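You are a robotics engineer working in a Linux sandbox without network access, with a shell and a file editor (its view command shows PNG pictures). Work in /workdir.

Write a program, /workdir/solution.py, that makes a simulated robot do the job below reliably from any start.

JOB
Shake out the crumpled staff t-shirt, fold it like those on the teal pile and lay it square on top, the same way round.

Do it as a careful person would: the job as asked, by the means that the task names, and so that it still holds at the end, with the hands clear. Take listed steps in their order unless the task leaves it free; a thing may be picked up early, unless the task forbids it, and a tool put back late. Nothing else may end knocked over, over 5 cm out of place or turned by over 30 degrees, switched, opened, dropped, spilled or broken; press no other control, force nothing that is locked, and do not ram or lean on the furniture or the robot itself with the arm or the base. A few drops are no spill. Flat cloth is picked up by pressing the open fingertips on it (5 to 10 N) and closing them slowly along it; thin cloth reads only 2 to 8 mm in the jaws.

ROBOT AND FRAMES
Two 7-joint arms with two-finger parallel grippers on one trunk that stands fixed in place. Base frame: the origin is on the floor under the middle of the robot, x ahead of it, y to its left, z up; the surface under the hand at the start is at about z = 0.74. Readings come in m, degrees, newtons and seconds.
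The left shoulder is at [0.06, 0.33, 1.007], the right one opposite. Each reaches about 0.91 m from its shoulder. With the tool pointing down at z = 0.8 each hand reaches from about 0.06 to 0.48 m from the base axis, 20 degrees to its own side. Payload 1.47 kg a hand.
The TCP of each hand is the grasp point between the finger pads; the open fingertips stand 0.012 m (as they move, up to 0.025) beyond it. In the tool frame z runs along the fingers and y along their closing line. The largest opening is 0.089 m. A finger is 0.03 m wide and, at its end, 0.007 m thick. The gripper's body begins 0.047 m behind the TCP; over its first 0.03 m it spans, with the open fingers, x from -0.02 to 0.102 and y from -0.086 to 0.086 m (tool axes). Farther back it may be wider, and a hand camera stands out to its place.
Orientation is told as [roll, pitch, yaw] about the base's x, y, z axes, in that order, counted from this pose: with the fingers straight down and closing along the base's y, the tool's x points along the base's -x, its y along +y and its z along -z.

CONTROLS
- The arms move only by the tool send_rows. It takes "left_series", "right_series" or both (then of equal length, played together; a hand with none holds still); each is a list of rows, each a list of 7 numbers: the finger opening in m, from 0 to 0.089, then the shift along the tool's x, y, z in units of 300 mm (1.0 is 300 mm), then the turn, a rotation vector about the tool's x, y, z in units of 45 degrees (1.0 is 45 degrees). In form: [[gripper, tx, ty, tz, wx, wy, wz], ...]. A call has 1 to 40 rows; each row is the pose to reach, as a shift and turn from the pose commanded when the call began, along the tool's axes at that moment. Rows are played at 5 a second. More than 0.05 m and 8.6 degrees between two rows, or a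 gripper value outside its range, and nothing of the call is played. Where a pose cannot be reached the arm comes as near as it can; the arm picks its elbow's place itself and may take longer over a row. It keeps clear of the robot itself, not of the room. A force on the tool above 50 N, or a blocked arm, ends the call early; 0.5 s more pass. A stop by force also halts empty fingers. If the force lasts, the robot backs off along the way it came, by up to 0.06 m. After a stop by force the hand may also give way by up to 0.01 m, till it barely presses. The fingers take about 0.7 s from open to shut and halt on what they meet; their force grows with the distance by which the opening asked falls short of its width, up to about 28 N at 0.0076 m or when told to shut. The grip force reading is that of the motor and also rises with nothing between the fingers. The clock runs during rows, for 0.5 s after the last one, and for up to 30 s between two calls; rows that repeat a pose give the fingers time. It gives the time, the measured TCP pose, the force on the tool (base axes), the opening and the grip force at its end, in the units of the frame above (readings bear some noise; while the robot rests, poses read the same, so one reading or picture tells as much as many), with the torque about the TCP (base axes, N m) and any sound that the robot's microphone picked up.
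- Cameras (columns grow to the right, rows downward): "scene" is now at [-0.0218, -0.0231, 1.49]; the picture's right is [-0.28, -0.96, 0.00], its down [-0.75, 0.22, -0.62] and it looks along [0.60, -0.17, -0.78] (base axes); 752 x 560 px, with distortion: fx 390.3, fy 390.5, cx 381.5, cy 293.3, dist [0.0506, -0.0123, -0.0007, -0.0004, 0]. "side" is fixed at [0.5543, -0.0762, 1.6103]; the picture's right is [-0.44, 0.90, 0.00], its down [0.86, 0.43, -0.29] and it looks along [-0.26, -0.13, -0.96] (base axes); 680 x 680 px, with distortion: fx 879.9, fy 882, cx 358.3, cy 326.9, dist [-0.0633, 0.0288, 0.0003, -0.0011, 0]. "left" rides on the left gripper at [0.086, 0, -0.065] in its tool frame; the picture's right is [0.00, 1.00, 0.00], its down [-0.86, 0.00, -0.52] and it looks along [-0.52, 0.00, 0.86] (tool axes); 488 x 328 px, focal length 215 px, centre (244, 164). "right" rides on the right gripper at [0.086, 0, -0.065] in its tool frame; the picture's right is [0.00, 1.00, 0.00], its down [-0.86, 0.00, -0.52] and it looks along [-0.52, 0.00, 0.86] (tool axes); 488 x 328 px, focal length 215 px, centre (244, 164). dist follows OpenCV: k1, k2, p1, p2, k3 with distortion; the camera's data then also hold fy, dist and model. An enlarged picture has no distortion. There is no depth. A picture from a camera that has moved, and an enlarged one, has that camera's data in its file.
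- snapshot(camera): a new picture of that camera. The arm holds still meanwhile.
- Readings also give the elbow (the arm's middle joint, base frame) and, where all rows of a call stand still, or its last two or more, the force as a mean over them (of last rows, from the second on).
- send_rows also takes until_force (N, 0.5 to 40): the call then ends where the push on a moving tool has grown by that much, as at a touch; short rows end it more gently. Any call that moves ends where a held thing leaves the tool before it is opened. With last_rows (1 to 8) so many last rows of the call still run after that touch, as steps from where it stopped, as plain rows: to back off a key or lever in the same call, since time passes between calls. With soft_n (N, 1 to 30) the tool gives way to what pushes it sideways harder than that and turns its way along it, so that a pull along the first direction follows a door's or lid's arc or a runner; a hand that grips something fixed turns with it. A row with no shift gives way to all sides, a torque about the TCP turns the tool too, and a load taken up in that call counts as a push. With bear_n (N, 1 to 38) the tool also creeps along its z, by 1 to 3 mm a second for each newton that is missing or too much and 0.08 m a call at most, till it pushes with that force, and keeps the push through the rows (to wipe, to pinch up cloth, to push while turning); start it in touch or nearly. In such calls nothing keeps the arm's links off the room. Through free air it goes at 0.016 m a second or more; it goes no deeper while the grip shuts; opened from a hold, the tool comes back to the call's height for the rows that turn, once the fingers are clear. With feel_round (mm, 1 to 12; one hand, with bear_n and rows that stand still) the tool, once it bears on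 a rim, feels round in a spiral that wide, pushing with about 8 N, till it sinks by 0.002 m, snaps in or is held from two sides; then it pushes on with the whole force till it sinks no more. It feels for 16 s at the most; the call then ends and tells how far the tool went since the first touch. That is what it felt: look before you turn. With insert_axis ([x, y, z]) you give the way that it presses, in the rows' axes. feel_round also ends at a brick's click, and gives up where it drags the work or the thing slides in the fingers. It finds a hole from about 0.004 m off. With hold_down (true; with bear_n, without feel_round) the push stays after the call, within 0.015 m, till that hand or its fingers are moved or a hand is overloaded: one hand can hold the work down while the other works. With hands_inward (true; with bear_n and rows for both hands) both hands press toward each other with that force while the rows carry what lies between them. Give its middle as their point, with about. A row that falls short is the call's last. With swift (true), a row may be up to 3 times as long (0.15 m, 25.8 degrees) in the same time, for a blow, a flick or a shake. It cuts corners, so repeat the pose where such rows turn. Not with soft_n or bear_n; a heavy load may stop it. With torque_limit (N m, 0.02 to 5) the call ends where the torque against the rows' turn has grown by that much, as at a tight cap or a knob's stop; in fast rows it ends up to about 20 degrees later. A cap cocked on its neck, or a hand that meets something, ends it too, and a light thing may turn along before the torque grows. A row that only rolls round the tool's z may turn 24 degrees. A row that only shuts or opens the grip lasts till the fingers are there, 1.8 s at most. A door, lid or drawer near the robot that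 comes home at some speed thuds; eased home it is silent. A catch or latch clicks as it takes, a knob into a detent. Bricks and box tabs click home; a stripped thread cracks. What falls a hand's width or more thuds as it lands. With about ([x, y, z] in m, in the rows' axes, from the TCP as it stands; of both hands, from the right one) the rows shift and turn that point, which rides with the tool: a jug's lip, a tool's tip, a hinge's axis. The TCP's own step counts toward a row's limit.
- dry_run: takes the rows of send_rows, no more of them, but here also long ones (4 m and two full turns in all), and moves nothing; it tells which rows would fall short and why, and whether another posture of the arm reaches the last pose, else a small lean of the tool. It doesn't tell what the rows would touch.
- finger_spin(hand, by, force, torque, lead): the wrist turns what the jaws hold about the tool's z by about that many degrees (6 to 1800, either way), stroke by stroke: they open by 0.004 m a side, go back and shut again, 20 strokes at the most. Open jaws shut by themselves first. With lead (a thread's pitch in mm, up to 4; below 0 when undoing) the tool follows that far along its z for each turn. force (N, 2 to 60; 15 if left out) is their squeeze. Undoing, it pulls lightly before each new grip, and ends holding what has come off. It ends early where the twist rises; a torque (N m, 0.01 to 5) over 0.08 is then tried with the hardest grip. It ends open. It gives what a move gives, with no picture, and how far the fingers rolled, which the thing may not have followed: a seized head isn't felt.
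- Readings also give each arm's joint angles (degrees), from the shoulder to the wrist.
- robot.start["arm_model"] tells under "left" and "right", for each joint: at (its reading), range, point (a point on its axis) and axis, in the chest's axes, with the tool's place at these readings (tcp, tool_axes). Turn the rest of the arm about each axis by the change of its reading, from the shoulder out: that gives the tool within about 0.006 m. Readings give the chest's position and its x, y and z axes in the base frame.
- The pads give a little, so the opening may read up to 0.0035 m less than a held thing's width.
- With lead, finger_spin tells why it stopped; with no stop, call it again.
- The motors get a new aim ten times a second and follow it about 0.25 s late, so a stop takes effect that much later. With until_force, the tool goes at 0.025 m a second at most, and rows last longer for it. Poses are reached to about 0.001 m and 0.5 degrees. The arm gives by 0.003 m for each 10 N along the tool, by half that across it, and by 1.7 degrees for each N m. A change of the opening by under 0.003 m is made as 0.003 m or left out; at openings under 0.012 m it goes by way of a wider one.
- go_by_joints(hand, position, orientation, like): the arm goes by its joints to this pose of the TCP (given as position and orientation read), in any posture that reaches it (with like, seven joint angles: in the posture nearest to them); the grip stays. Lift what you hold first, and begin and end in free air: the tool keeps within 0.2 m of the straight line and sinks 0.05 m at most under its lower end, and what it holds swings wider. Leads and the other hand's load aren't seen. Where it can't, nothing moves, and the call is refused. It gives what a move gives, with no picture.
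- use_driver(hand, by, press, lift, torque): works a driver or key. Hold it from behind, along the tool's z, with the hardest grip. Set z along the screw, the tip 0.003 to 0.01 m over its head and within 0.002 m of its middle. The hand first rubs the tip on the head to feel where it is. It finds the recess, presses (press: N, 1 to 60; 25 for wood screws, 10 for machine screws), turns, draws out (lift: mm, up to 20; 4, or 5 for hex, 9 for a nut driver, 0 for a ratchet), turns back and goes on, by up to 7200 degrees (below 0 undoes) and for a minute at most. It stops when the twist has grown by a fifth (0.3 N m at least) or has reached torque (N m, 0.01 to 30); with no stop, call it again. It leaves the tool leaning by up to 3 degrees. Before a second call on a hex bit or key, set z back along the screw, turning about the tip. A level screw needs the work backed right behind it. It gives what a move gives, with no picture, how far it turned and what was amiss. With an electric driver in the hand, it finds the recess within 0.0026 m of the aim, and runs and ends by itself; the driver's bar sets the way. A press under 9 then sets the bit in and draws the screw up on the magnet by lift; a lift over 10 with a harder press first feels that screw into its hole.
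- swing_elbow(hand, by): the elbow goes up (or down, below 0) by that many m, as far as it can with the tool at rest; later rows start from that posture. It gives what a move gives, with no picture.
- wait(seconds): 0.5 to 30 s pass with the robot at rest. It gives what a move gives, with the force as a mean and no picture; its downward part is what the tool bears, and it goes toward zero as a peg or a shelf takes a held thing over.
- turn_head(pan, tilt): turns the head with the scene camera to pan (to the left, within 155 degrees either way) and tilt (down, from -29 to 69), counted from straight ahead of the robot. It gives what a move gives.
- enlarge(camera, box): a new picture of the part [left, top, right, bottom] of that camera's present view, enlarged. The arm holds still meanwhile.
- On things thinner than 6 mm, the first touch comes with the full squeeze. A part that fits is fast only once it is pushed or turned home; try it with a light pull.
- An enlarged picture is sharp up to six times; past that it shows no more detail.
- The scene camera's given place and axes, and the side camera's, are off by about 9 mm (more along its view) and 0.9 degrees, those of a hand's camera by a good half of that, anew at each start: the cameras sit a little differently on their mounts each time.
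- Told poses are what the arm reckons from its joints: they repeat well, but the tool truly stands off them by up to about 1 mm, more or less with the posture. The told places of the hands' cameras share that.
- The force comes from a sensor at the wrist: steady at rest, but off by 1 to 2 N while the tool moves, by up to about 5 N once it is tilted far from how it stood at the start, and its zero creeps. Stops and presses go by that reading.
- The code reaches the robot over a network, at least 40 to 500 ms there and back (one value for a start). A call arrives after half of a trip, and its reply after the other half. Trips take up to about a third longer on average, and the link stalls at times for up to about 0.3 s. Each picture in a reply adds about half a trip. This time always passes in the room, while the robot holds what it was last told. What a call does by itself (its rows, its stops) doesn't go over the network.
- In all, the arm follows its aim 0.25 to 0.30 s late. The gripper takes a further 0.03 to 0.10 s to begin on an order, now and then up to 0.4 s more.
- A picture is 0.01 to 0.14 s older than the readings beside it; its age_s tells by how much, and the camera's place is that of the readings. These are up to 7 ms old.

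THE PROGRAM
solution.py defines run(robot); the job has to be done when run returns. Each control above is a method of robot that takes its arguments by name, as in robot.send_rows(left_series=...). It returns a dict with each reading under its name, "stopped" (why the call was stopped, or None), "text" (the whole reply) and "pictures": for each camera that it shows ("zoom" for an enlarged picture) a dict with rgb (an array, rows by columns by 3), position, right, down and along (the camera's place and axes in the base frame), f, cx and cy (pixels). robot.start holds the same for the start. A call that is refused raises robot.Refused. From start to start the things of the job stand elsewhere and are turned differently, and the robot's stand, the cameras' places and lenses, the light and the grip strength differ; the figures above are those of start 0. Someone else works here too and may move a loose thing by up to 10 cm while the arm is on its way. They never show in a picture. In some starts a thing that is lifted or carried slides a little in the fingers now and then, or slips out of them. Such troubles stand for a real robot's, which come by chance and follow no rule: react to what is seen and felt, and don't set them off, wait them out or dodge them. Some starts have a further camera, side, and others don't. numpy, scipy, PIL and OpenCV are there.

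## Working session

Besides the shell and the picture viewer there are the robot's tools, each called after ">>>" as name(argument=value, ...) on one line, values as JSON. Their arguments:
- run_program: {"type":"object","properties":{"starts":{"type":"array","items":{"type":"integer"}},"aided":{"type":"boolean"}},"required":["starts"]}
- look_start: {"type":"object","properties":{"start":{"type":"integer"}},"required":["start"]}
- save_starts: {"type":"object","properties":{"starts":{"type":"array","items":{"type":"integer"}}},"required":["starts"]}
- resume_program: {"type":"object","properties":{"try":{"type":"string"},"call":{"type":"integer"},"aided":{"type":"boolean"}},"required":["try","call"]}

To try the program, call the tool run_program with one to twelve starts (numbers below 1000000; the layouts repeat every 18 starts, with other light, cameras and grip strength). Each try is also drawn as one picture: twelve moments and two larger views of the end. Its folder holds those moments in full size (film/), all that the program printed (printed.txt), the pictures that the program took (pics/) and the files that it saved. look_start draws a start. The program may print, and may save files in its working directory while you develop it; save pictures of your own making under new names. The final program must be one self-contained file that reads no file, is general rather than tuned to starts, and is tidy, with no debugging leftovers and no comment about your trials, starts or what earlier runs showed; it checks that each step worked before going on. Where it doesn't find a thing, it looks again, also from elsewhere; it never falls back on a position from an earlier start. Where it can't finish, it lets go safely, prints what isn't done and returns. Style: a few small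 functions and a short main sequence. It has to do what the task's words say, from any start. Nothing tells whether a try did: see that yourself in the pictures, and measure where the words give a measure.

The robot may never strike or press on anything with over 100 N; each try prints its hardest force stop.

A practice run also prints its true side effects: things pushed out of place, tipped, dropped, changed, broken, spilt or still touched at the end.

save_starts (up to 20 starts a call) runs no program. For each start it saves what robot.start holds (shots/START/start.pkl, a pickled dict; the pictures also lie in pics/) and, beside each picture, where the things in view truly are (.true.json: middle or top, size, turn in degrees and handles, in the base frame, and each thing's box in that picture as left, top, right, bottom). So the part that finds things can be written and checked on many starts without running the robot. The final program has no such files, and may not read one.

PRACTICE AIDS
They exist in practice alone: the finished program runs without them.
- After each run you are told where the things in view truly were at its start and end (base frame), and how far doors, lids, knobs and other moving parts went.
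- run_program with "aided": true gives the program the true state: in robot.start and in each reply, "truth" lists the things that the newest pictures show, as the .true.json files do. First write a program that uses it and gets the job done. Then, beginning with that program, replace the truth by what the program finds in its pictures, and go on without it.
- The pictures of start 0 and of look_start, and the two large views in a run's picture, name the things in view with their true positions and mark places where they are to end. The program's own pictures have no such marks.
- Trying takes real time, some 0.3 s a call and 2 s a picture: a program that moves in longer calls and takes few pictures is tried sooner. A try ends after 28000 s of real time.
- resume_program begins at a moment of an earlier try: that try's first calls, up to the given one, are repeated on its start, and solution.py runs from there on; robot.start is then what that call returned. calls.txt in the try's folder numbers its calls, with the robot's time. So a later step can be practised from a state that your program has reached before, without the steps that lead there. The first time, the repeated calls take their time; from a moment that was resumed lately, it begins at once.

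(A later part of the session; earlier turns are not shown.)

```bash
cd /workdir && cat dev/steps.py dev/dbg.py dev/e9.py
```

```text
# ---------------------------------------------------------------- steps
def calibrate(rig, pic):
    """Find how the head camera sits on its mount by looking at the fingertips."""
    sightings = []
    for x, y in ((0.34, 0.2), (0.58, 0.2)):
        rig.move({hand: [(x, y * side, 0.93, 180 + 25 * side, 0.089)] for hand, side in SIDE.items()})
        for hand in HANDS:
            tcp, axes = rig.pose(hand)
            zoom = rig.zoom(pic, rig.tip(hand), 60)
            offset, contrast = finger_offset(zoom, tcp, axes.as_matrix(), rig.reading[hand + "_opening"])
            log("cal", offset, contrast)
            if contrast > 0.15:
                sightings.append((zoom, rig.tip(hand), project(zoom, rig.tip(hand)) + offset))
    error, miss = camera_error(sightings)
    log("camera", error, miss, len(sightings))
    if abs(error).max() < 0.06:
        rig.camera_error = error


class Scene:
    """The table's edges and the pile."""

    def __init__(self, rig):
        pic = keep("scene", rig.look())
        self.top = TABLE_Z + 0.039
        found = blobs(tint(top_view(pic, self.top)) > 0.06, 0.01)[:2]
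        pile, heap = sorted(found, key=lambda mask: places(mask)[:, 1].mean())
        self.pile, self.size = pile_top(pic, self.top, np.r_[places(pile).mean(0), 180])
        self.near, self.far, self.left = table_edges(pic, places(heap).mean(0))
        self.home = self.pile[:2].copy()
        self.work = np.array([np.clip(self.pile[0], 0.45, 0.56), np.interp(self.pile[0], [0.41, 0.61], [-0.18, -0.25])])
        log("scene", self.pile, self.size, self.near, self.far, self.left)

    @property
    def right(self):
        """Where the free part of the table ends at the pile."""
        return self.pile[1] + self.size[0] / 2 + 0.01

    def find_pile(self, pic):
        self.pile, _ = pile_top(pic, self.top, self.pile, self.size)
        log("pile", self.pile)

    def cloth(self, pic, z=TABLE_Z + 0.004):
        """The shirt on the free part of the table, and its print."""
        teal = tint(top_view(pic, z)) > 0.06
        found = blobs(teal & (MAP_Y > self.right + 0.005) & (MAP_Y < self.left + 0.1), 0.005)
        if not found:
            raise Setback("no shirt in view")
        return found[0], ndimage.binary_erosion(found[0], iterations=10) & ~teal


def pair(x, y, z, span, turn=0.0, yaw=(180, 180), lean=0):
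    """Waypoints for both hands, a span apart on a line that is turned from the y axis."""
    return {hand: (*(np.array([x, y]) + SIDE[hand] * span / 2 * unit(turn + 90)), z, yaw[i] + turn, None, lean, 0)
            for i, hand in enumerate(HANDS)}


def together(rig, *pairs, **options):
    return rig.move({hand: [both[hand] for both in pairs] for hand in HANDS}, **options)


def let_go(rig, hands=HANDS, opening=0.06):
    rig.grip(hands, [opening])
    rig.park(hands)


def pinch(rig, spots, z=TABLE_Z + 0.012, sweep=None):
    """Press the open fingers on the cloth and close them; spots: for each hand (point, yaw, opening, lean to x, lean to y)."""
    rig.move({hand: [(max(point[0], 0.36), point[1], z + 0.12, *rest)] for hand, (point, *rest) in spots.items()})
    rig.untwist(spots)
    rig.move({hand: [(*point, z + 0.04), (None, None, z)] for hand, (point, *_) in spots.items()})
    shares = np.array([1] * 4 + [0.66, 0.33, 0] if sweep is None else [1] * 4 + list(np.linspace(1, 0, 7)) + [0, 0])
    rig.grip(spots, {hand: shares * spot[2] for hand, spot in spots.items()}, sweep, bear_n=7)


def loose_tip(mask):
    """Chooses the point that sticks out farthest from the bulk of the cloth."""
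    disc = cv2.getStructuringElement(cv2.MORPH_ELLIPSE, (41, 41))
    core = cv2.morphologyEx(mask.astype(np.uint8), cv2.MORPH_OPEN, disc) > 0
    return places(mask)[np.argmax(ndimage.distance_transform_edt(~core)[mask])]


def farthest(*weighted):
    """Chooses the point of a mask that is farthest from some (weight, point) pairs."""
    def choose(mask):
        points = places(mask)
        return points[np.argmax(sum(weight * np.linalg.norm(points - point[:2], axis=1) for weight, point in weighted))]
    return choose


ANY_TIP = {"left": loose_tip}
BOTH_SLEEVES = {hand: farthest((1, np.array([0, -10 * side]))) for hand, side in SIDE.items()}
OTHER_SLEEVE = {"left": BOTH_SLEEVES["right"]}


def tip_spot(scene, hand, mask, tip, depth):
    """Where and how to pinch just inside a tip of the cloth. A tool that has to lean closes across its lean."""
    points = places(mask)
    inward = points[np.linalg.norm(points - tip, axis=1) < 0.05].mean(0) - tip
    point = tip + depth * inward / np.linalg.norm(inward)
    outward, lean = bearing(hand, point), 30 * (point[0] > scene.far - 0.15)
    upright = not lean and lean_for(hand, np.r_[point, TABLE_Z])[0].magnitude() < 0.03
    turn = (heading(inward) + 90 - outward) % 180 - 90 if upright else 0
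    return point, 180 + outward + turn, 0.05, *(lean * unit(outward))


def take(rig, scene, choosers):
    """Pinch the tips of the cloth that the choosers pick; after a miss, look again and pinch farther in."""
    for depth in (0.022, 0.032, 0.045):
        mask, _ = scene.cloth(keep("take", rig.look()))
        try:
            return pinch(rig, {hand: tip_spot(scene, hand, mask, choose(mask), depth) for hand, choose in choosers.items()})
        except Setback as reason:
            log("missed", reason)
            let_go(rig, list(choosers))
    raise Setback("the fingers get no hold on the shirt")


def draw_out(rig, scene):
    """Hang the shirt from the left hand, lay it out as a rope and take its other end."""
    high = np.array([max(scene.near + 0.15, 0.42), scene.right + 0.17, 1.53])
    while lean_for("left", high)[1] > -0.01:
        high[1] += 0.01
    x, y, z = high
    rig.move({"left": [(None, None, max(rig.state["left"][2], 0.95)), (x, y + 0.2, 1.3, 180, None, 0, 0), high]})
    rig.move({"left": [(x, y + 0.02, z - 0.07), high] * 2}, step=0.08, swift=True, hold=3)
    rig.move({"left": [(x, y + 0.1, z - 0.07), (x, y + 0.68, 0.9)]})
    take(rig, scene, {"right": farthest((1, rig.tip("left")))})


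def shake_out(rig, scene):
    """Stretch the shirt between the hands, shake it, draw it away onto the table and let go; gives where they held it."""
    x, y, z = max(scene.near + 0.18, 0.42), min(scene.right + 0.43, scene.left - 0.27), TABLE_Z + 0.6
    span = min(rig.span() - 0.02, 0.7)
    rig.move({hand: [(None, None, 0.9), pair(x, y, z, span)[hand]] for hand in HANDS})
    together(rig, pair(x, y, z, 0.82), until_force=3.5)
    span = rig.span() - 0.015
    log("span", span)
    together(rig, *[pair(x + dx, y, z + dx / 2, span - 0.02) for dx in (0.06, -0.06) * 2 + (0,)], step=0.14, swift=True)
    end = max(scene.near + 0.45, 0.8)
    start = max(end - 0.58, 0.26)
    together(rig, pair(start, y, z, span), hold=4)
    together(rig, pair(start + 0.14, y, TABLE_Z + 0.47, span), pair(end - 0.04, y, TABLE_Z + 0.06, span, lean=30),
             pair(end, y, TABLE_Z + 0.018, span, lean=30))
    held = {hand: rig.tip(hand) for hand in HANDS}
    let_go(rig)
    return held


def spread(rig, scene, choosers):
    """Shake the shirt out, changing holds till it was held by both sleeves and lies flat; gives the frame of its body."""
    changing, keeping, repeat = "right", "left", False
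    for _ in range(5):
        take(rig, scene, choosers)
        if "right" not in choosers:
            draw_out(rig, scene)
        held = shake_out(rig, scene)
        mask, _ = scene.cloth(keep("lay", rig.look()))
        frame, gap = fit_part(mask, 0.695, V > 0.485, range(150, 211, 3))
        seam = max(0.11 + run_of(~mask, on_table(frame, (u, 0.585)), frame[2] + 180) for u in (0.256, -0.256))
        log("hem", frame, gap, seam)
        if gap < 0.008 and seam > 0.4:
            return frame
        choosers = {hand: farthest((1, held[other]), (-0.5, held[hand])) for hand, other in (HANDS, HANDS[::-1])}
        repeat = gap < 0.009 and not repeat
        if not repeat:
            choosers[changing] = farthest((1, held[keeping]), (0.6, held[changing]))
            changing, keeping = keeping, changing
    raise Setback("the shirt does not come to lie flat")


def fold_in_half(rig, scene, frame, P):
    """Lift the shirt by its side seams at half length and lay it down doubled, the collar far and on top."""
    yaw, turn = (270, 90), frame[2] - 180
    left, right = on_table(frame, [(-0.22, P["mid"]), (0.22, P["mid"])])
    pinch(rig, {"left": (left, yaw[0] + turn, 0.04, 0, 0), "right": (right, yaw[1] + turn, 0.04, 0, 0)})
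    span, (x, y) = rig.span() + 0.004, (left + right) / 2
    fold, aim = max(scene.near + 0.015, 0.26), min(scene.work[1] + 0.44, scene.left - 0.25)
    start = min(fold + 0.52, 0.855, scene.far - 0.11)

    def at(x, height, slack=0):
        return pair(x, aim, TABLE_Z + height, span - slack, 0, yaw)
    together(rig, pair(x, y, TABLE_Z + 0.1, span, turn, yaw), at(0.62, 0.45))
    together(rig, *[at(0.62 + dx, 0.45 + dx / 2, 0.01) for dx in (0.04, -0.04, 0)], step=0.1, swift=True, hold=3)
    together(rig, at(start - 0.03, 0.41), at(start, 0.39), step=[0.035, 0.015], hold=6)
    keep("hang", rig.look())
    together(rig, at(start - P["fast"], 0.39 - 0.63 * P["fast"]), at(fold + 0.06, 0.055), at(fold + 0.012, 0.015),
             step=[P["step"], 0.046, 0.03], swift=True)
    let_go(rig, opening=0.04)
    log("half target", fold, aim, start)


def slide_pile(rig, scene, goal):
    """Push the pile sideways with the right hand's open fingers."""
    way = goal - scene.pile[:2]
    side = np.sign(way[1])
    way[0] = np.clip(way[0], -0.15 * abs(way[1]), 0.15 * abs(way[1]))
    step = way / abs(way[1])
    touch = scene.pile[:2] + (0.012, 0) - (scene.size[0] / 2 + 0.025) * step

    def at(point, height=0):
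        aside = lean_aside("right", point)
        return *point, TABLE_Z - 0.007 + 0.0003 * abs(aside) + height, 180 - 90 * side, 0.089, 0, aside
    rig.move({"right": [at(touch - 0.03 * step, 0.16)]})
    rig.untwist(["right"])
    rig.move({"right": [at(touch - 0.03 * step)]})
    rig.move({"right": [at(touch + share * way) for share in (0.3, 0.6, 1)]}, step=0.025)
    rig.move({"right": [at(touch + way - 0.02 * step, height) for height in (0.003, 0.16)]})
    rig.park(["right"])
    scene.pile[:2] += way


def side_line(scene, pic, P):
    """The ends of the line along which the doubled shirt's right side is to be folded under."""
    mask, printed = scene.cloth(pic, TABLE_Z + 0.006)
    log("print", printed.sum())
    middle = np.median(places(printed), axis=0) if printed.sum() > 20 else places(mask).mean(0)
    frame = np.r_[middle, side_of(mask, middle, 180, 0.15)[1]]
    ends = []
    for u, turn in zip(P["u"], (0, 180)):
        point = on_table(frame, (u, 0))
        ends.append(point + run_of(mask, point, frame[2] + turn) * unit(frame[2] + turn))
    log("line", frame, *ends)
    return ends, frame[2] - 180


def fold_sides(rig, scene, ends, along, P):
    """Hang the doubled shirt from that line and drape it on the pile so that both sides come to lie under the middle."""
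    inward, width = unit(along), P["bite"] + 0.015
    near, far = ends[0] + P["inset"] * inward, ends[1] - (P["bite"] - width / 2) * inward
    aside = max(lean_aside("right", far), P["aside"])
    log("aside", aside)
    pinch(rig, {"left": (near, 180 + along, 0.04, 0, 0), "right": (far, 270 + along, width, 0, aside)},
          TABLE_Z + 0.016, {"left": 0 * inward, "right": -inward})
    span, inset = (rig.tip("right") - rig.tip("left"))[:2] @ inward + P["pull"], (rig.tip("left")[:2] - ends[0]) @ inward
    rig.move({hand: [(None, None, TABLE_Z + 0.06)] for hand in HANDS}, step=0.025)
    keep("up", rig.look())
    v = scene.size[1] / 2 - inset + P["dv"]

    def at(u, height, left, right):
        return {"left": (*on_table(scene.pile, (u, v)), scene.top + height, scene.pile[2], None, 0, -left),
                "right": (*on_table(scene.pile, (u + P["u"][1] - P["u"][0], v - span)), scene.top + height, scene.pile[2] + 90, None, 0, right)}
    u = in_frame(scene.pile, near)[0]
    together(rig, at(u - 0.08, 0.25, 15, 30), at(u, 0.52, 30, 30))
    together(rig, *[at(u + du, 0.52 - du / 2, 30, 30) for du in (0.04, -0.04) * 2 + (0,)], step=0.1, swift=True, hold=3)
    keep("hang2", rig.look())
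    land = P["land"]
    together(rig, at(land + 0.12, 0.495, *P["lean"][0]), step=0.035, hold=3)
    keep("hang3", rig.look())
    together(rig, at(land, 0.382, *P["lean"][1]), at(land - 0.128, 0.263, 25, 30), at(P["end"] - 0.05, 0.07, 22, 33),
             at(P["end"], 0.025, 20, 33), step=0.025)
    keep("down", rig.look())
    rig.grip(HANDS, [0.03])
    rig.move({hand: [(None, None, scene.top + 0.1), (None, scene.pile[1] + 0.1 + 0.1 * SIDE[hand], 1.0)] for hand in HANDS})
    rig.park()


def take_off_pile(rig, scene):
    """Lift the shirt off the pile by its shoulders and lay it open on the table."""
    for u, v in ((0.1, -0.12), (0.09, -0.09)):
        try:
            pinch(rig, {hand: (on_table(scene.pile, (-side * u, v)), 180 + 90 * side, 0.04, 0, -15 * side)
                        for hand, side in SIDE.items()}, scene.top + 0.03)
            return shake_out(rig, scene)
        except Setback as reason:
            log("missed", reason)
            let_go(rig)
    raise Setback("the shirt does not come off the pile")

# ---- development logging
import time, pickle, traceback
LOG=open('log.txt','w')
def log(*a): print(*[np.round(x,3).tolist() if isinstance(x,(np.ndarray,float)) else x for x in a],file=LOG,flush=True)
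_call=Rig.call; _T=[time.time(),0]
def _dcall(s,name,**kw):
    r=_call(s,name,**kw); _T[1]+=1; q=s.reading
    log(_T[1],name,q.get('clock'),'r%.0f'%(time.time()-_T[0]),*[f"| {h[0]} {np.round(s.tip(h),3).tolist()} F{q[h+'_force']} o{q[h+'_opening']}" for h in HANDS],(r.get('stopped') or '')[:90]); _T[0]=time.time()
    for l in r['text'].split('\n'):
        if 'short' in l or 'reach' in l: log('   !!',l,q['left_joint angles'],q['right_joint angles'])
    if r.get('truth'): s.truth=r['truth']
    if name=='snapshot' and r.get('truth'):
        for S in r['truth']:
            if 'staff' in S['name']: log('   TRUE',S['own_corners'],S['neck'],S['lies_open'],S['top_z'],'C',S['corners'],S['centre'])
            else: log('   OTHER',S['name'],S['centre'],S.get('yaw'))
    return r
Rig.call=_dcall
def keep(tag,pic):
    log('KEEP',tag); d=dict(pic); d['rgb']=cv2.imencode('.png',np.ascontiguousarray(pic['rgb']))[1]; pickle.dump(d,open(f'k{_T[1]:03d}_{tag}.pkl','wb')); return pic
HEAPS={(0.521, -0.181): 0, (0.449, 0.064): 1, (0.503, -0.037): 2, (0.511, -0.049): 3, (0.467, 0.002): 4, (0.495, 0.028): 5, (0.416, 0.263): 6, (0.506, -0.197): 7, (0.634, -0.169): 8, (0.536, -0.155): 9, (0.464, 0.168): 10, (0.472, -0.066): 11, (0.654, -0.165): 12, (0.557, -0.032): 13, (0.562, -0.162): 14, (0.597, -0.154): 15, (0.493, 0.122): 16, (0.632, -0.175): 17}
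def layout(robot):
    c=[x for x in robot.start['truth'] if 'staff' in x['name']][0]['centre'][:2]
    return min(HEAPS.items(),key=lambda kv:np.hypot(*np.subtract(kv[0],c)))[1]
def run(robot):
    g=Rig(robot); k=layout(robot); L=[4,11,6,16,2,9,8,12,5,1,3,13]; i=L.index(k)
    mid,bite=[(0.35,0.04),(0.36,0.05),(0.36,0.06)][i%3]; f=i//3%2
    P=dict(inset=0.010,mid=mid,bite=bite,aside=(36,48)[i%2],step=(.08,.11)[f],fast=(0.15,0.21)[f],land=-0.035,pull=0.003,u=(0.138,0.128),end=0.118,dv=0.008,lean=[(55,60),(40,45)])
    log(k,P)
    try:
        g.home(); g.call('turn_head',pan=0,tilt=56); calibrate(g,g.look()); g.park()
        sc=Scene(g)
        fr=spread(g,sc,ANY_TIP); fold_in_half(g,sc,fr,P); keep('half',g.look())
        slide_pile(g,sc,sc.work); pic=keep('pushed',g.look()); sc.find_pile(pic)
        fold_sides(g,sc,*side_line(sc,pic,P),P)
        pic=keep('done',g.look()); keep('dz',corrected(g.zoom(pic,[*sc.pile[:2],sc.top],115),g.camera_error))
        if g.reading['clock']<225 and i%4<3:
            take_off_pile(g,sc); keep('off',g.look())
        else:
            slide_pile(g,sc,sc.home); pic=keep('end',g.look()); keep('ez',corrected(g.zoom(pic,[*sc.pile[:2],sc.top],115),g.camera_error))
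    except Exception as e:
        log(traceback.format_exc()); print('EXC',repr(e)[:150]); keep('exc',g.look())
```

```bash
cd /workdir && cat dev/fin.py dev/lib.py dev/kv.py dev/hf.py dev/mk.sh dev/sum.sh; cat /tmp/w/t.py; cat dev/fake2.py; ls runs; python3 dev/fin.py 013 "[58,65,60,70,56,63,62,66,59,55,57,67]" dz
```

```text
"""fin.py RUN "[starts]" [tag]: top view of the finished fold with the pile's outline"""
exec(open('/workdir/dev/lib.py').read())
run,starts=sys.argv[1],eval(sys.argv[2]); tag=sys.argv[3] if len(sys.argv)>3 else 'dz'; ims=[]
for s in starts:
    try: pic=kf(run,s,tag)
    except IndexError: continue
    L=open(f'/workdir/runs/{run}_start{s}/log.txt').read()
    fr=np.array(eval(re.findall(r'^pile (\[.*?\])',L,re.M)[-1] if tag!='ez' else re.findall(r'^scene (\[.*?\])',L,re.M)[-1])); r=0.001
    v,u=np.meshgrid(np.arange(-0.235,0.235,r),np.arange(-0.2,0.2,r),indexing='ij')
    P=on_table(fr,np.stack([u,v],-1)); uv=project(pic,np.concatenate([P,np.full(P.shape[:2]+(1,),0.795)],-1)).astype(np.float32)
    im=cv2.remap(np.ascontiguousarray(pic['rgb']),uv,None,cv2.INTER_CUBIC)[:,:,::-1].copy()
    cv2.rectangle(im,(200-135,235-183),(200+135,235+167),(0,0,255),1); cv2.putText(im,str(s),(3,14),0,0.5,(0,255,255),1); ims.append(im)
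sheet(ims,4)
import pickle,glob,re,time,json,sys
exec(open('/workdir/dev/head.py').read()+open('/workdir/dev/see.py').read())
def kload(f):
    d=pickle.load(open(f,'rb')); d['rgb']=cv2.imdecode(d['rgb'],1); return d
def kf(run,s,tag,i=-1): return kload(sorted(glob.glob(f'/workdir/runs/{run}_start{s}/k???_{tag}.pkl'))[i])
PILE={0:(.475,-.574),1:(.425,-.424),2:(.475,-.524),3:(.475,-.474),4:(.425,-.424),5:(.425,-.424),6:(.425,-.224),7:(.475,-.574),8:(.575,-.574),9:(.525,-.524),10:(.425,-.324),11:(.425,-.524),12:(.625,-.624),13:(.525,-.474),16:(.425,-.324),17:(.575,-.574)}
def px(p): p=np.asarray(p); return np.stack([(p[...,1]-MAP_Y[0,0])/CELL,(p[...,0]-MAP_X[0,0])/CELL],-1)
def dots(im,P,c,r=1):
    for q in px(P).reshape(-1,2): cv2.circle(im,(int(round(q[0])),int(round(q[1]))),r,c,-1)
def crop(im,c,w=0.9,h=0.8,t='',k=1.0):
    q=px(c); W,H=int(w/CELL),int(h/CELL); o=cv2.getRectSubPix(im,(W,H),(float(q[0]),float(q[1])))[::-1,::-1,::-1].copy()
    if k!=1: o=cv2.resize(o,None,fx=k,fy=k,interpolation=cv2.INTER_AREA if k<1 else cv2.INTER_CUBIC)
    cv2.putText(o,t,(3,14),0,0.45,(0,255,255),1); return o
def sheet(ims,cols,out='/workdir/dev/m.png'):
    while len(ims)%cols: ims=ims+[np.zeros_like(ims[0])]
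    cv2.imwrite(out,np.vstack([np.hstack(ims[i:i+cols]) for i in range(0,len(ims),cols)]))
"""kv.py RUN "[starts]" tag,tag [opts]: top views of kept pictures -> dev/m.png"""
import sys,glob; sys.path.insert(0,'/workdir/dev')
from geo import *
def kload(f):
    d=pickle.load(open(f,'rb')); d['rgb']=cv2.imdecode(d['rgb'],1); return d
def kv(run,starts,tags,res=0.0028,x0=0.14,x1=0.98,w=1.0,z=0.745,cols=1,raw=(),auto=False,out='/workdir/dev/m.png'):
    rows=[]
    for s in starts:
        row=[]
        for t in tags:
            t0,_,i=t.partition(':'); fs=sorted(glob.glob(f'/workdir/runs/{run}_start{s}/k???_{t0}.pkl')); H=len(np.arange(x1,x0,-res)); W=int(w/res)
            try: f=fs[int(i or -1)]
            except IndexError: row.append(np.zeros((H,W,3),np.uint8)); continue
            d=kload(f)
            if t0 in raw: im=cv2.resize(d['rgb'],(W,H),interpolation=cv2.INTER_AREA)
            else:
                v=topview(d,z,0.15,1.0,-0.9,0.9,0.01).astype(float); m=(v[...,1]-v[...,0])/(v[...,1]+v[...,0]+20)>0.08
                n,L,st,c=cv2.connectedComponentsWithStats(m.astype(np.uint8)); ok=[j for j in range(1,n) if st[j,4]>150]
                j=min(ok,key=lambda j:c[j,0]) if ok else 0; yc=0.9-(st[j,0]+st[j,2]/2)*0.01; xc=1.0-(st[j,1]+st[j,3]/2)*0.01; dx=xc-(x0+x1)/2 if auto else 0
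                im=cv2.resize(topview(d,z,x0+dx,x1+dx,yc-w/2,yc+w/2,res),(W,H))
            im=im[:,:,::-1].copy(); cv2.putText(im,f'{s}:{f.split("/")[-1][1:-4]}',(3,14),0,0.5,(0,255,255),1); row.append(im)
        rows.append(np.hstack(row))
    while len(rows)%cols: rows.append(np.zeros_like(rows[0]))
    cv2.imwrite(out,np.vstack([np.hstack(rows[i:i+cols]) for i in range(0,len(rows),cols)]))
if __name__=='__main__':
    kv(sys.argv[1],eval(sys.argv[2]),sys.argv[3].split(','),**(eval('dict(%s)'%sys.argv[4]) if len(sys.argv)>4 else {}))
"""hf.py RUN starts: half folds in the fold's frame, with true hem corners"""
exec(open('/workdir/dev/lib.py').read())
run,starts=sys.argv[1],eval(sys.argv[2]); ims=[]
for s in starts:
    try: pic=kf(run,s,'pushed')
    except IndexError: continue
    L=open(f'/workdir/runs/{run}_start{s}/log.txt').read()
    m=re.findall(r'^line (\[.*?\]) (\[.*?\]) (\[.*?\])',L,re.M)[-1]; fr,a,b=[np.array(eval(x)) for x in m]
    v0=in_frame(fr,a)[1]; r=0.0015
    v,u=np.meshgrid(np.arange(v0-0.4,v0+0.03,r),np.arange(-0.39,0.39,r),indexing='ij')
    P=on_table(fr,np.stack([u,v],-1)); uv=project(pic,np.concatenate([P,np.full(P.shape[:2]+(1,),0.746)],-1)).astype(np.float32)
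    im=cv2.remap(np.ascontiguousarray(pic['rgb']),uv,None,cv2.INTER_CUBIC)[:,:,::-1].copy()
    T=re.findall(r'TRUE (\[\[.*?\]\]) (\[.*?\])',L[:L.rindex('KEEP pushed')])
    if T:
        q=in_frame(fr,np.array(eval(T[-1][0])+[eval(T[-1][1])])[:,:2]); print(s,'hem L,R',np.round(v0-q[:2,1],3),'neck',round(v0-q[4,1],3),'B',round(np.linalg.norm(a-b),3),'u',np.round(q[[0,1,4],0],3))
        for p in q: cv2.circle(im,(int((p[0]+0.39)/r),int((p[1]-v0+0.4)/r)),2,(0,0,255),-1)
    cv2.putText(im,str(s),(3,14),0,0.5,(0,255,255),1); ims.append(im)
sheet(ims,3)
#!/bin/bash
cd /workdir; cat "$@" > /workdir/solution.py; python3 -m py_compile solution.py; date
#!/bin/bash
r=$1; shift
for s in "$@"; do f=/workdir/runs/${r}_start$s/log.txt; echo "== $s $(head -1 $f | tr -d "'")"; grep "^span\|^hem\|^missed\|untwist\|^line\|^pile\|^aside" $f | cut -c1-100 | tr '\n' ';'; echo; grep -A30 "^aside" $f | grep send_rows | sed -n '3,5p' | cut -c1-150; done
exec(open('/workdir/dev/fake2.py').read())
for k in eval(sys.argv[1]) if len(sys.argv)>1 else [5,6,16,3,2,13,9,8,12]:
    r=fake.Fake(k); px,py=S.PILE[k]; chk=Check(); old=watch(chk); S.Rig.wall=px+0.465
    S.calibrate=lambda g,p: None; S.layout=lambda r: k
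    def init(s,rig):
        s.top=0.779; s.pile=np.array([px-0.015,py,180.]); s.size=np.array([0.264,0.335]); s.near,s.far,s.left=px-0.23,px+0.47,py+1.024
        s.home=s.pile[:2].copy(); s.work=np.array([np.clip(s.pile[0],0.45,0.56),np.interp(s.pile[0],[0.41,0.61],[-0.18,-0.25])]); global SC; SC=s
    S.Scene.__init__=init
    S.Scene.find_pile=lambda s,p: None
    xe=px-0.235; yc=py+0.572; end=max(xe+0.45,0.8)
    def rect(fr,w,l): return S.on_table(np.array(fr),[(-w,-l),(w,-l),(w,l),(-w,l)])
    def seq():
        yield rect([xe+0.25,py+0.48,0],0.12,0.12); yield rect([xe+0.2,yc,0],0.3,0.06)
        d=np.array([(end+.02,yc+.38),(end+.02,yc-.38),(end-.2,yc-.15),(end-.2,yc-.24),(end-.36,yc-.24),(end-.33,yc+.1)]); yield d; yield d
        sh=S.on_table(np.array([end+0.19,yc,180]),S.EDGE); sh[:,0]=np.minimum(sh[:,0],end+0.02); yield sh
        while 1: yield rect([max(xe+0.015,0.26)+0.17,min(SC.work[1]+0.44,SC.left-0.25),180],0.24,0.17)
    it=seq()
    def cloth(s,pic,z=0): m=paint(next(it)); return m,m
    S.Scene.cloth=cloth
    r.r['clock']=-100 if len(sys.argv)>2 else 0
    S.run(r); S.Rig.play=old; print(k,r.r['clock'],{a:round(float(v),3) for a,v in chk.w.items() if v<0.01 and a[0]!='base'},[l for l in open('log.txt') if 'aside' in l][-1:])
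"""kinematic stand-in with a painted top view: checks row limits, reach, shoulder clearance, hand distance"""
import sys; sys.path[:0]=['/workdir','/workdir/dev']
import solution as S, fake, numpy as np, cv2, pickle, glob
from scipy.spatial.transform import Rotation as Rot
def paint(poly):
    m=np.zeros(S.MAP_X.shape,np.uint8); q=np.stack([(poly[:,1]-S.MAP_Y[0,0])/S.CELL,(poly[:,0]-S.MAP_X[0,0])/S.CELL],1)
    cv2.fillPoly(m,[np.round(q).astype(np.int32)],1); return m>0
def seg(a,b,c,d):
    t=np.linspace(0,1,15)[:,None]; P=a+t*(b-a); Q=c+t*(d-c); return np.linalg.norm(P[:,None]-Q[None],axis=2).min()
def links(h,tcp,ax):
    z=ax.apply([0,0,1]); w=tcp-0.247*z; s=S.SHOULDER[h]; o=s-w; o-=z*(o@z); j=w+0.076*o/np.linalg.norm(o)
    d=np.linalg.norm(j-s); a=(0.298**2-0.351**2+d*d)/(2*d); e=(j-s)/d; up=np.array([0,0,1.])-e*e[2]; up/=np.linalg.norm(up)
    el=s+a*e+up*np.sqrt(max(0.298**2-a*a,0))
    return [(tcp-0.05*z,w-0.04*z),(w,j),(j,el),(el,s)],d
class Check:
    def __init__(s): s.w={}
    def note(s,key,val,tag):
        if (key,tag) not in s.w or val<s.w[key,tag]: s.w[key,tag]=val
def watch(chk):
    play=S.Rig.play
    def p(self,paths,**kw):
        import inspect; names=[f.function for f in inspect.stack()]; tag=[n for n in names if n not in('p','move','together','grip','pinch','park')][0]
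        for i in range(len(next(iter(paths.values())))):
            L={}
            for h in S.HANDS:
                tcp,ax=paths[h][i][:2] if h in paths else self.pose(h)
                L[h],d=links(h,tcp,ax); chk.note('reach',0.645-d,tag)
                if tcp[2]<1.15: chk.note('base',np.linalg.norm(tcp[:2]-S.SHOULDER[h][:2])-0.21,tag)
                yaw=S.heading(ax.apply([1,0,0])); chk.note('wall',self.wall-max(tcp[0]+ax.apply([x,y,-0.07])[0] for x in(-0.02,0.11) for y in(-0.086,0.086)),tag)
            chk.note('arms',min(seg(*a,*b) for a in L['left'] for b in L['right'])-0.14,tag)
        return play(self,paths,**kw)
    S.Rig.play=p; return play
S.PILE={0:(.475,-.574),1:(.425,-.424),2:(.475,-.524),3:(.475,-.474),4:(.425,-.424),5:(.425,-.424),6:(.425,-.224),7:(.475,-.574),8:(.575,-.574),9:(.525,-.524),10:(.425,-.324),11:(.425,-.524),12:(.625,-.624),13:(.525,-.474),16:(.425,-.324),17:(.575,-.574)}
002_start12
003_start5
004_start13
004_start3
004_start5
004_start6
005_start1
005_start11
005_start12
005_start13
005_start16
005_start2
005_start3
005_start4
005_start5
005_start6
005_start8
005_start9
006_start1
006_start11
006_start12
006_start13
006_start16
006_start2
006_start3
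006_start4
006_start5
006_start6
006_start8
006_start9
007_start1
007_start11
007_start12
007_start13
007_start16
007_start2
007_start3
007_start4
007_start5
007_start6
007_start8
007_start9
008_start6
009_start12
009_start16
010_start1
010_start11
010_start12
010_start13
010_start16
010_start2
010_start3
010_start4
010_start5
010_start6
010_start8
010_start9
011_start37
011_start38
011_start39
011_start40
011_start41
011_start42
011_start44
011_start45
011_start47
011_start48
011_start49
011_start52
012_start1
012_start13
012_start3
012_start38
012_start40
012_start42
012_start44
012_start45
012_start47
012_start48
012_start5
012_start52
013_start55
013_start56
013_start57
013_start58
013_start59
013_start60
013_start62
013_start63
013_start65
013_start66
013_start67
013_start70
```

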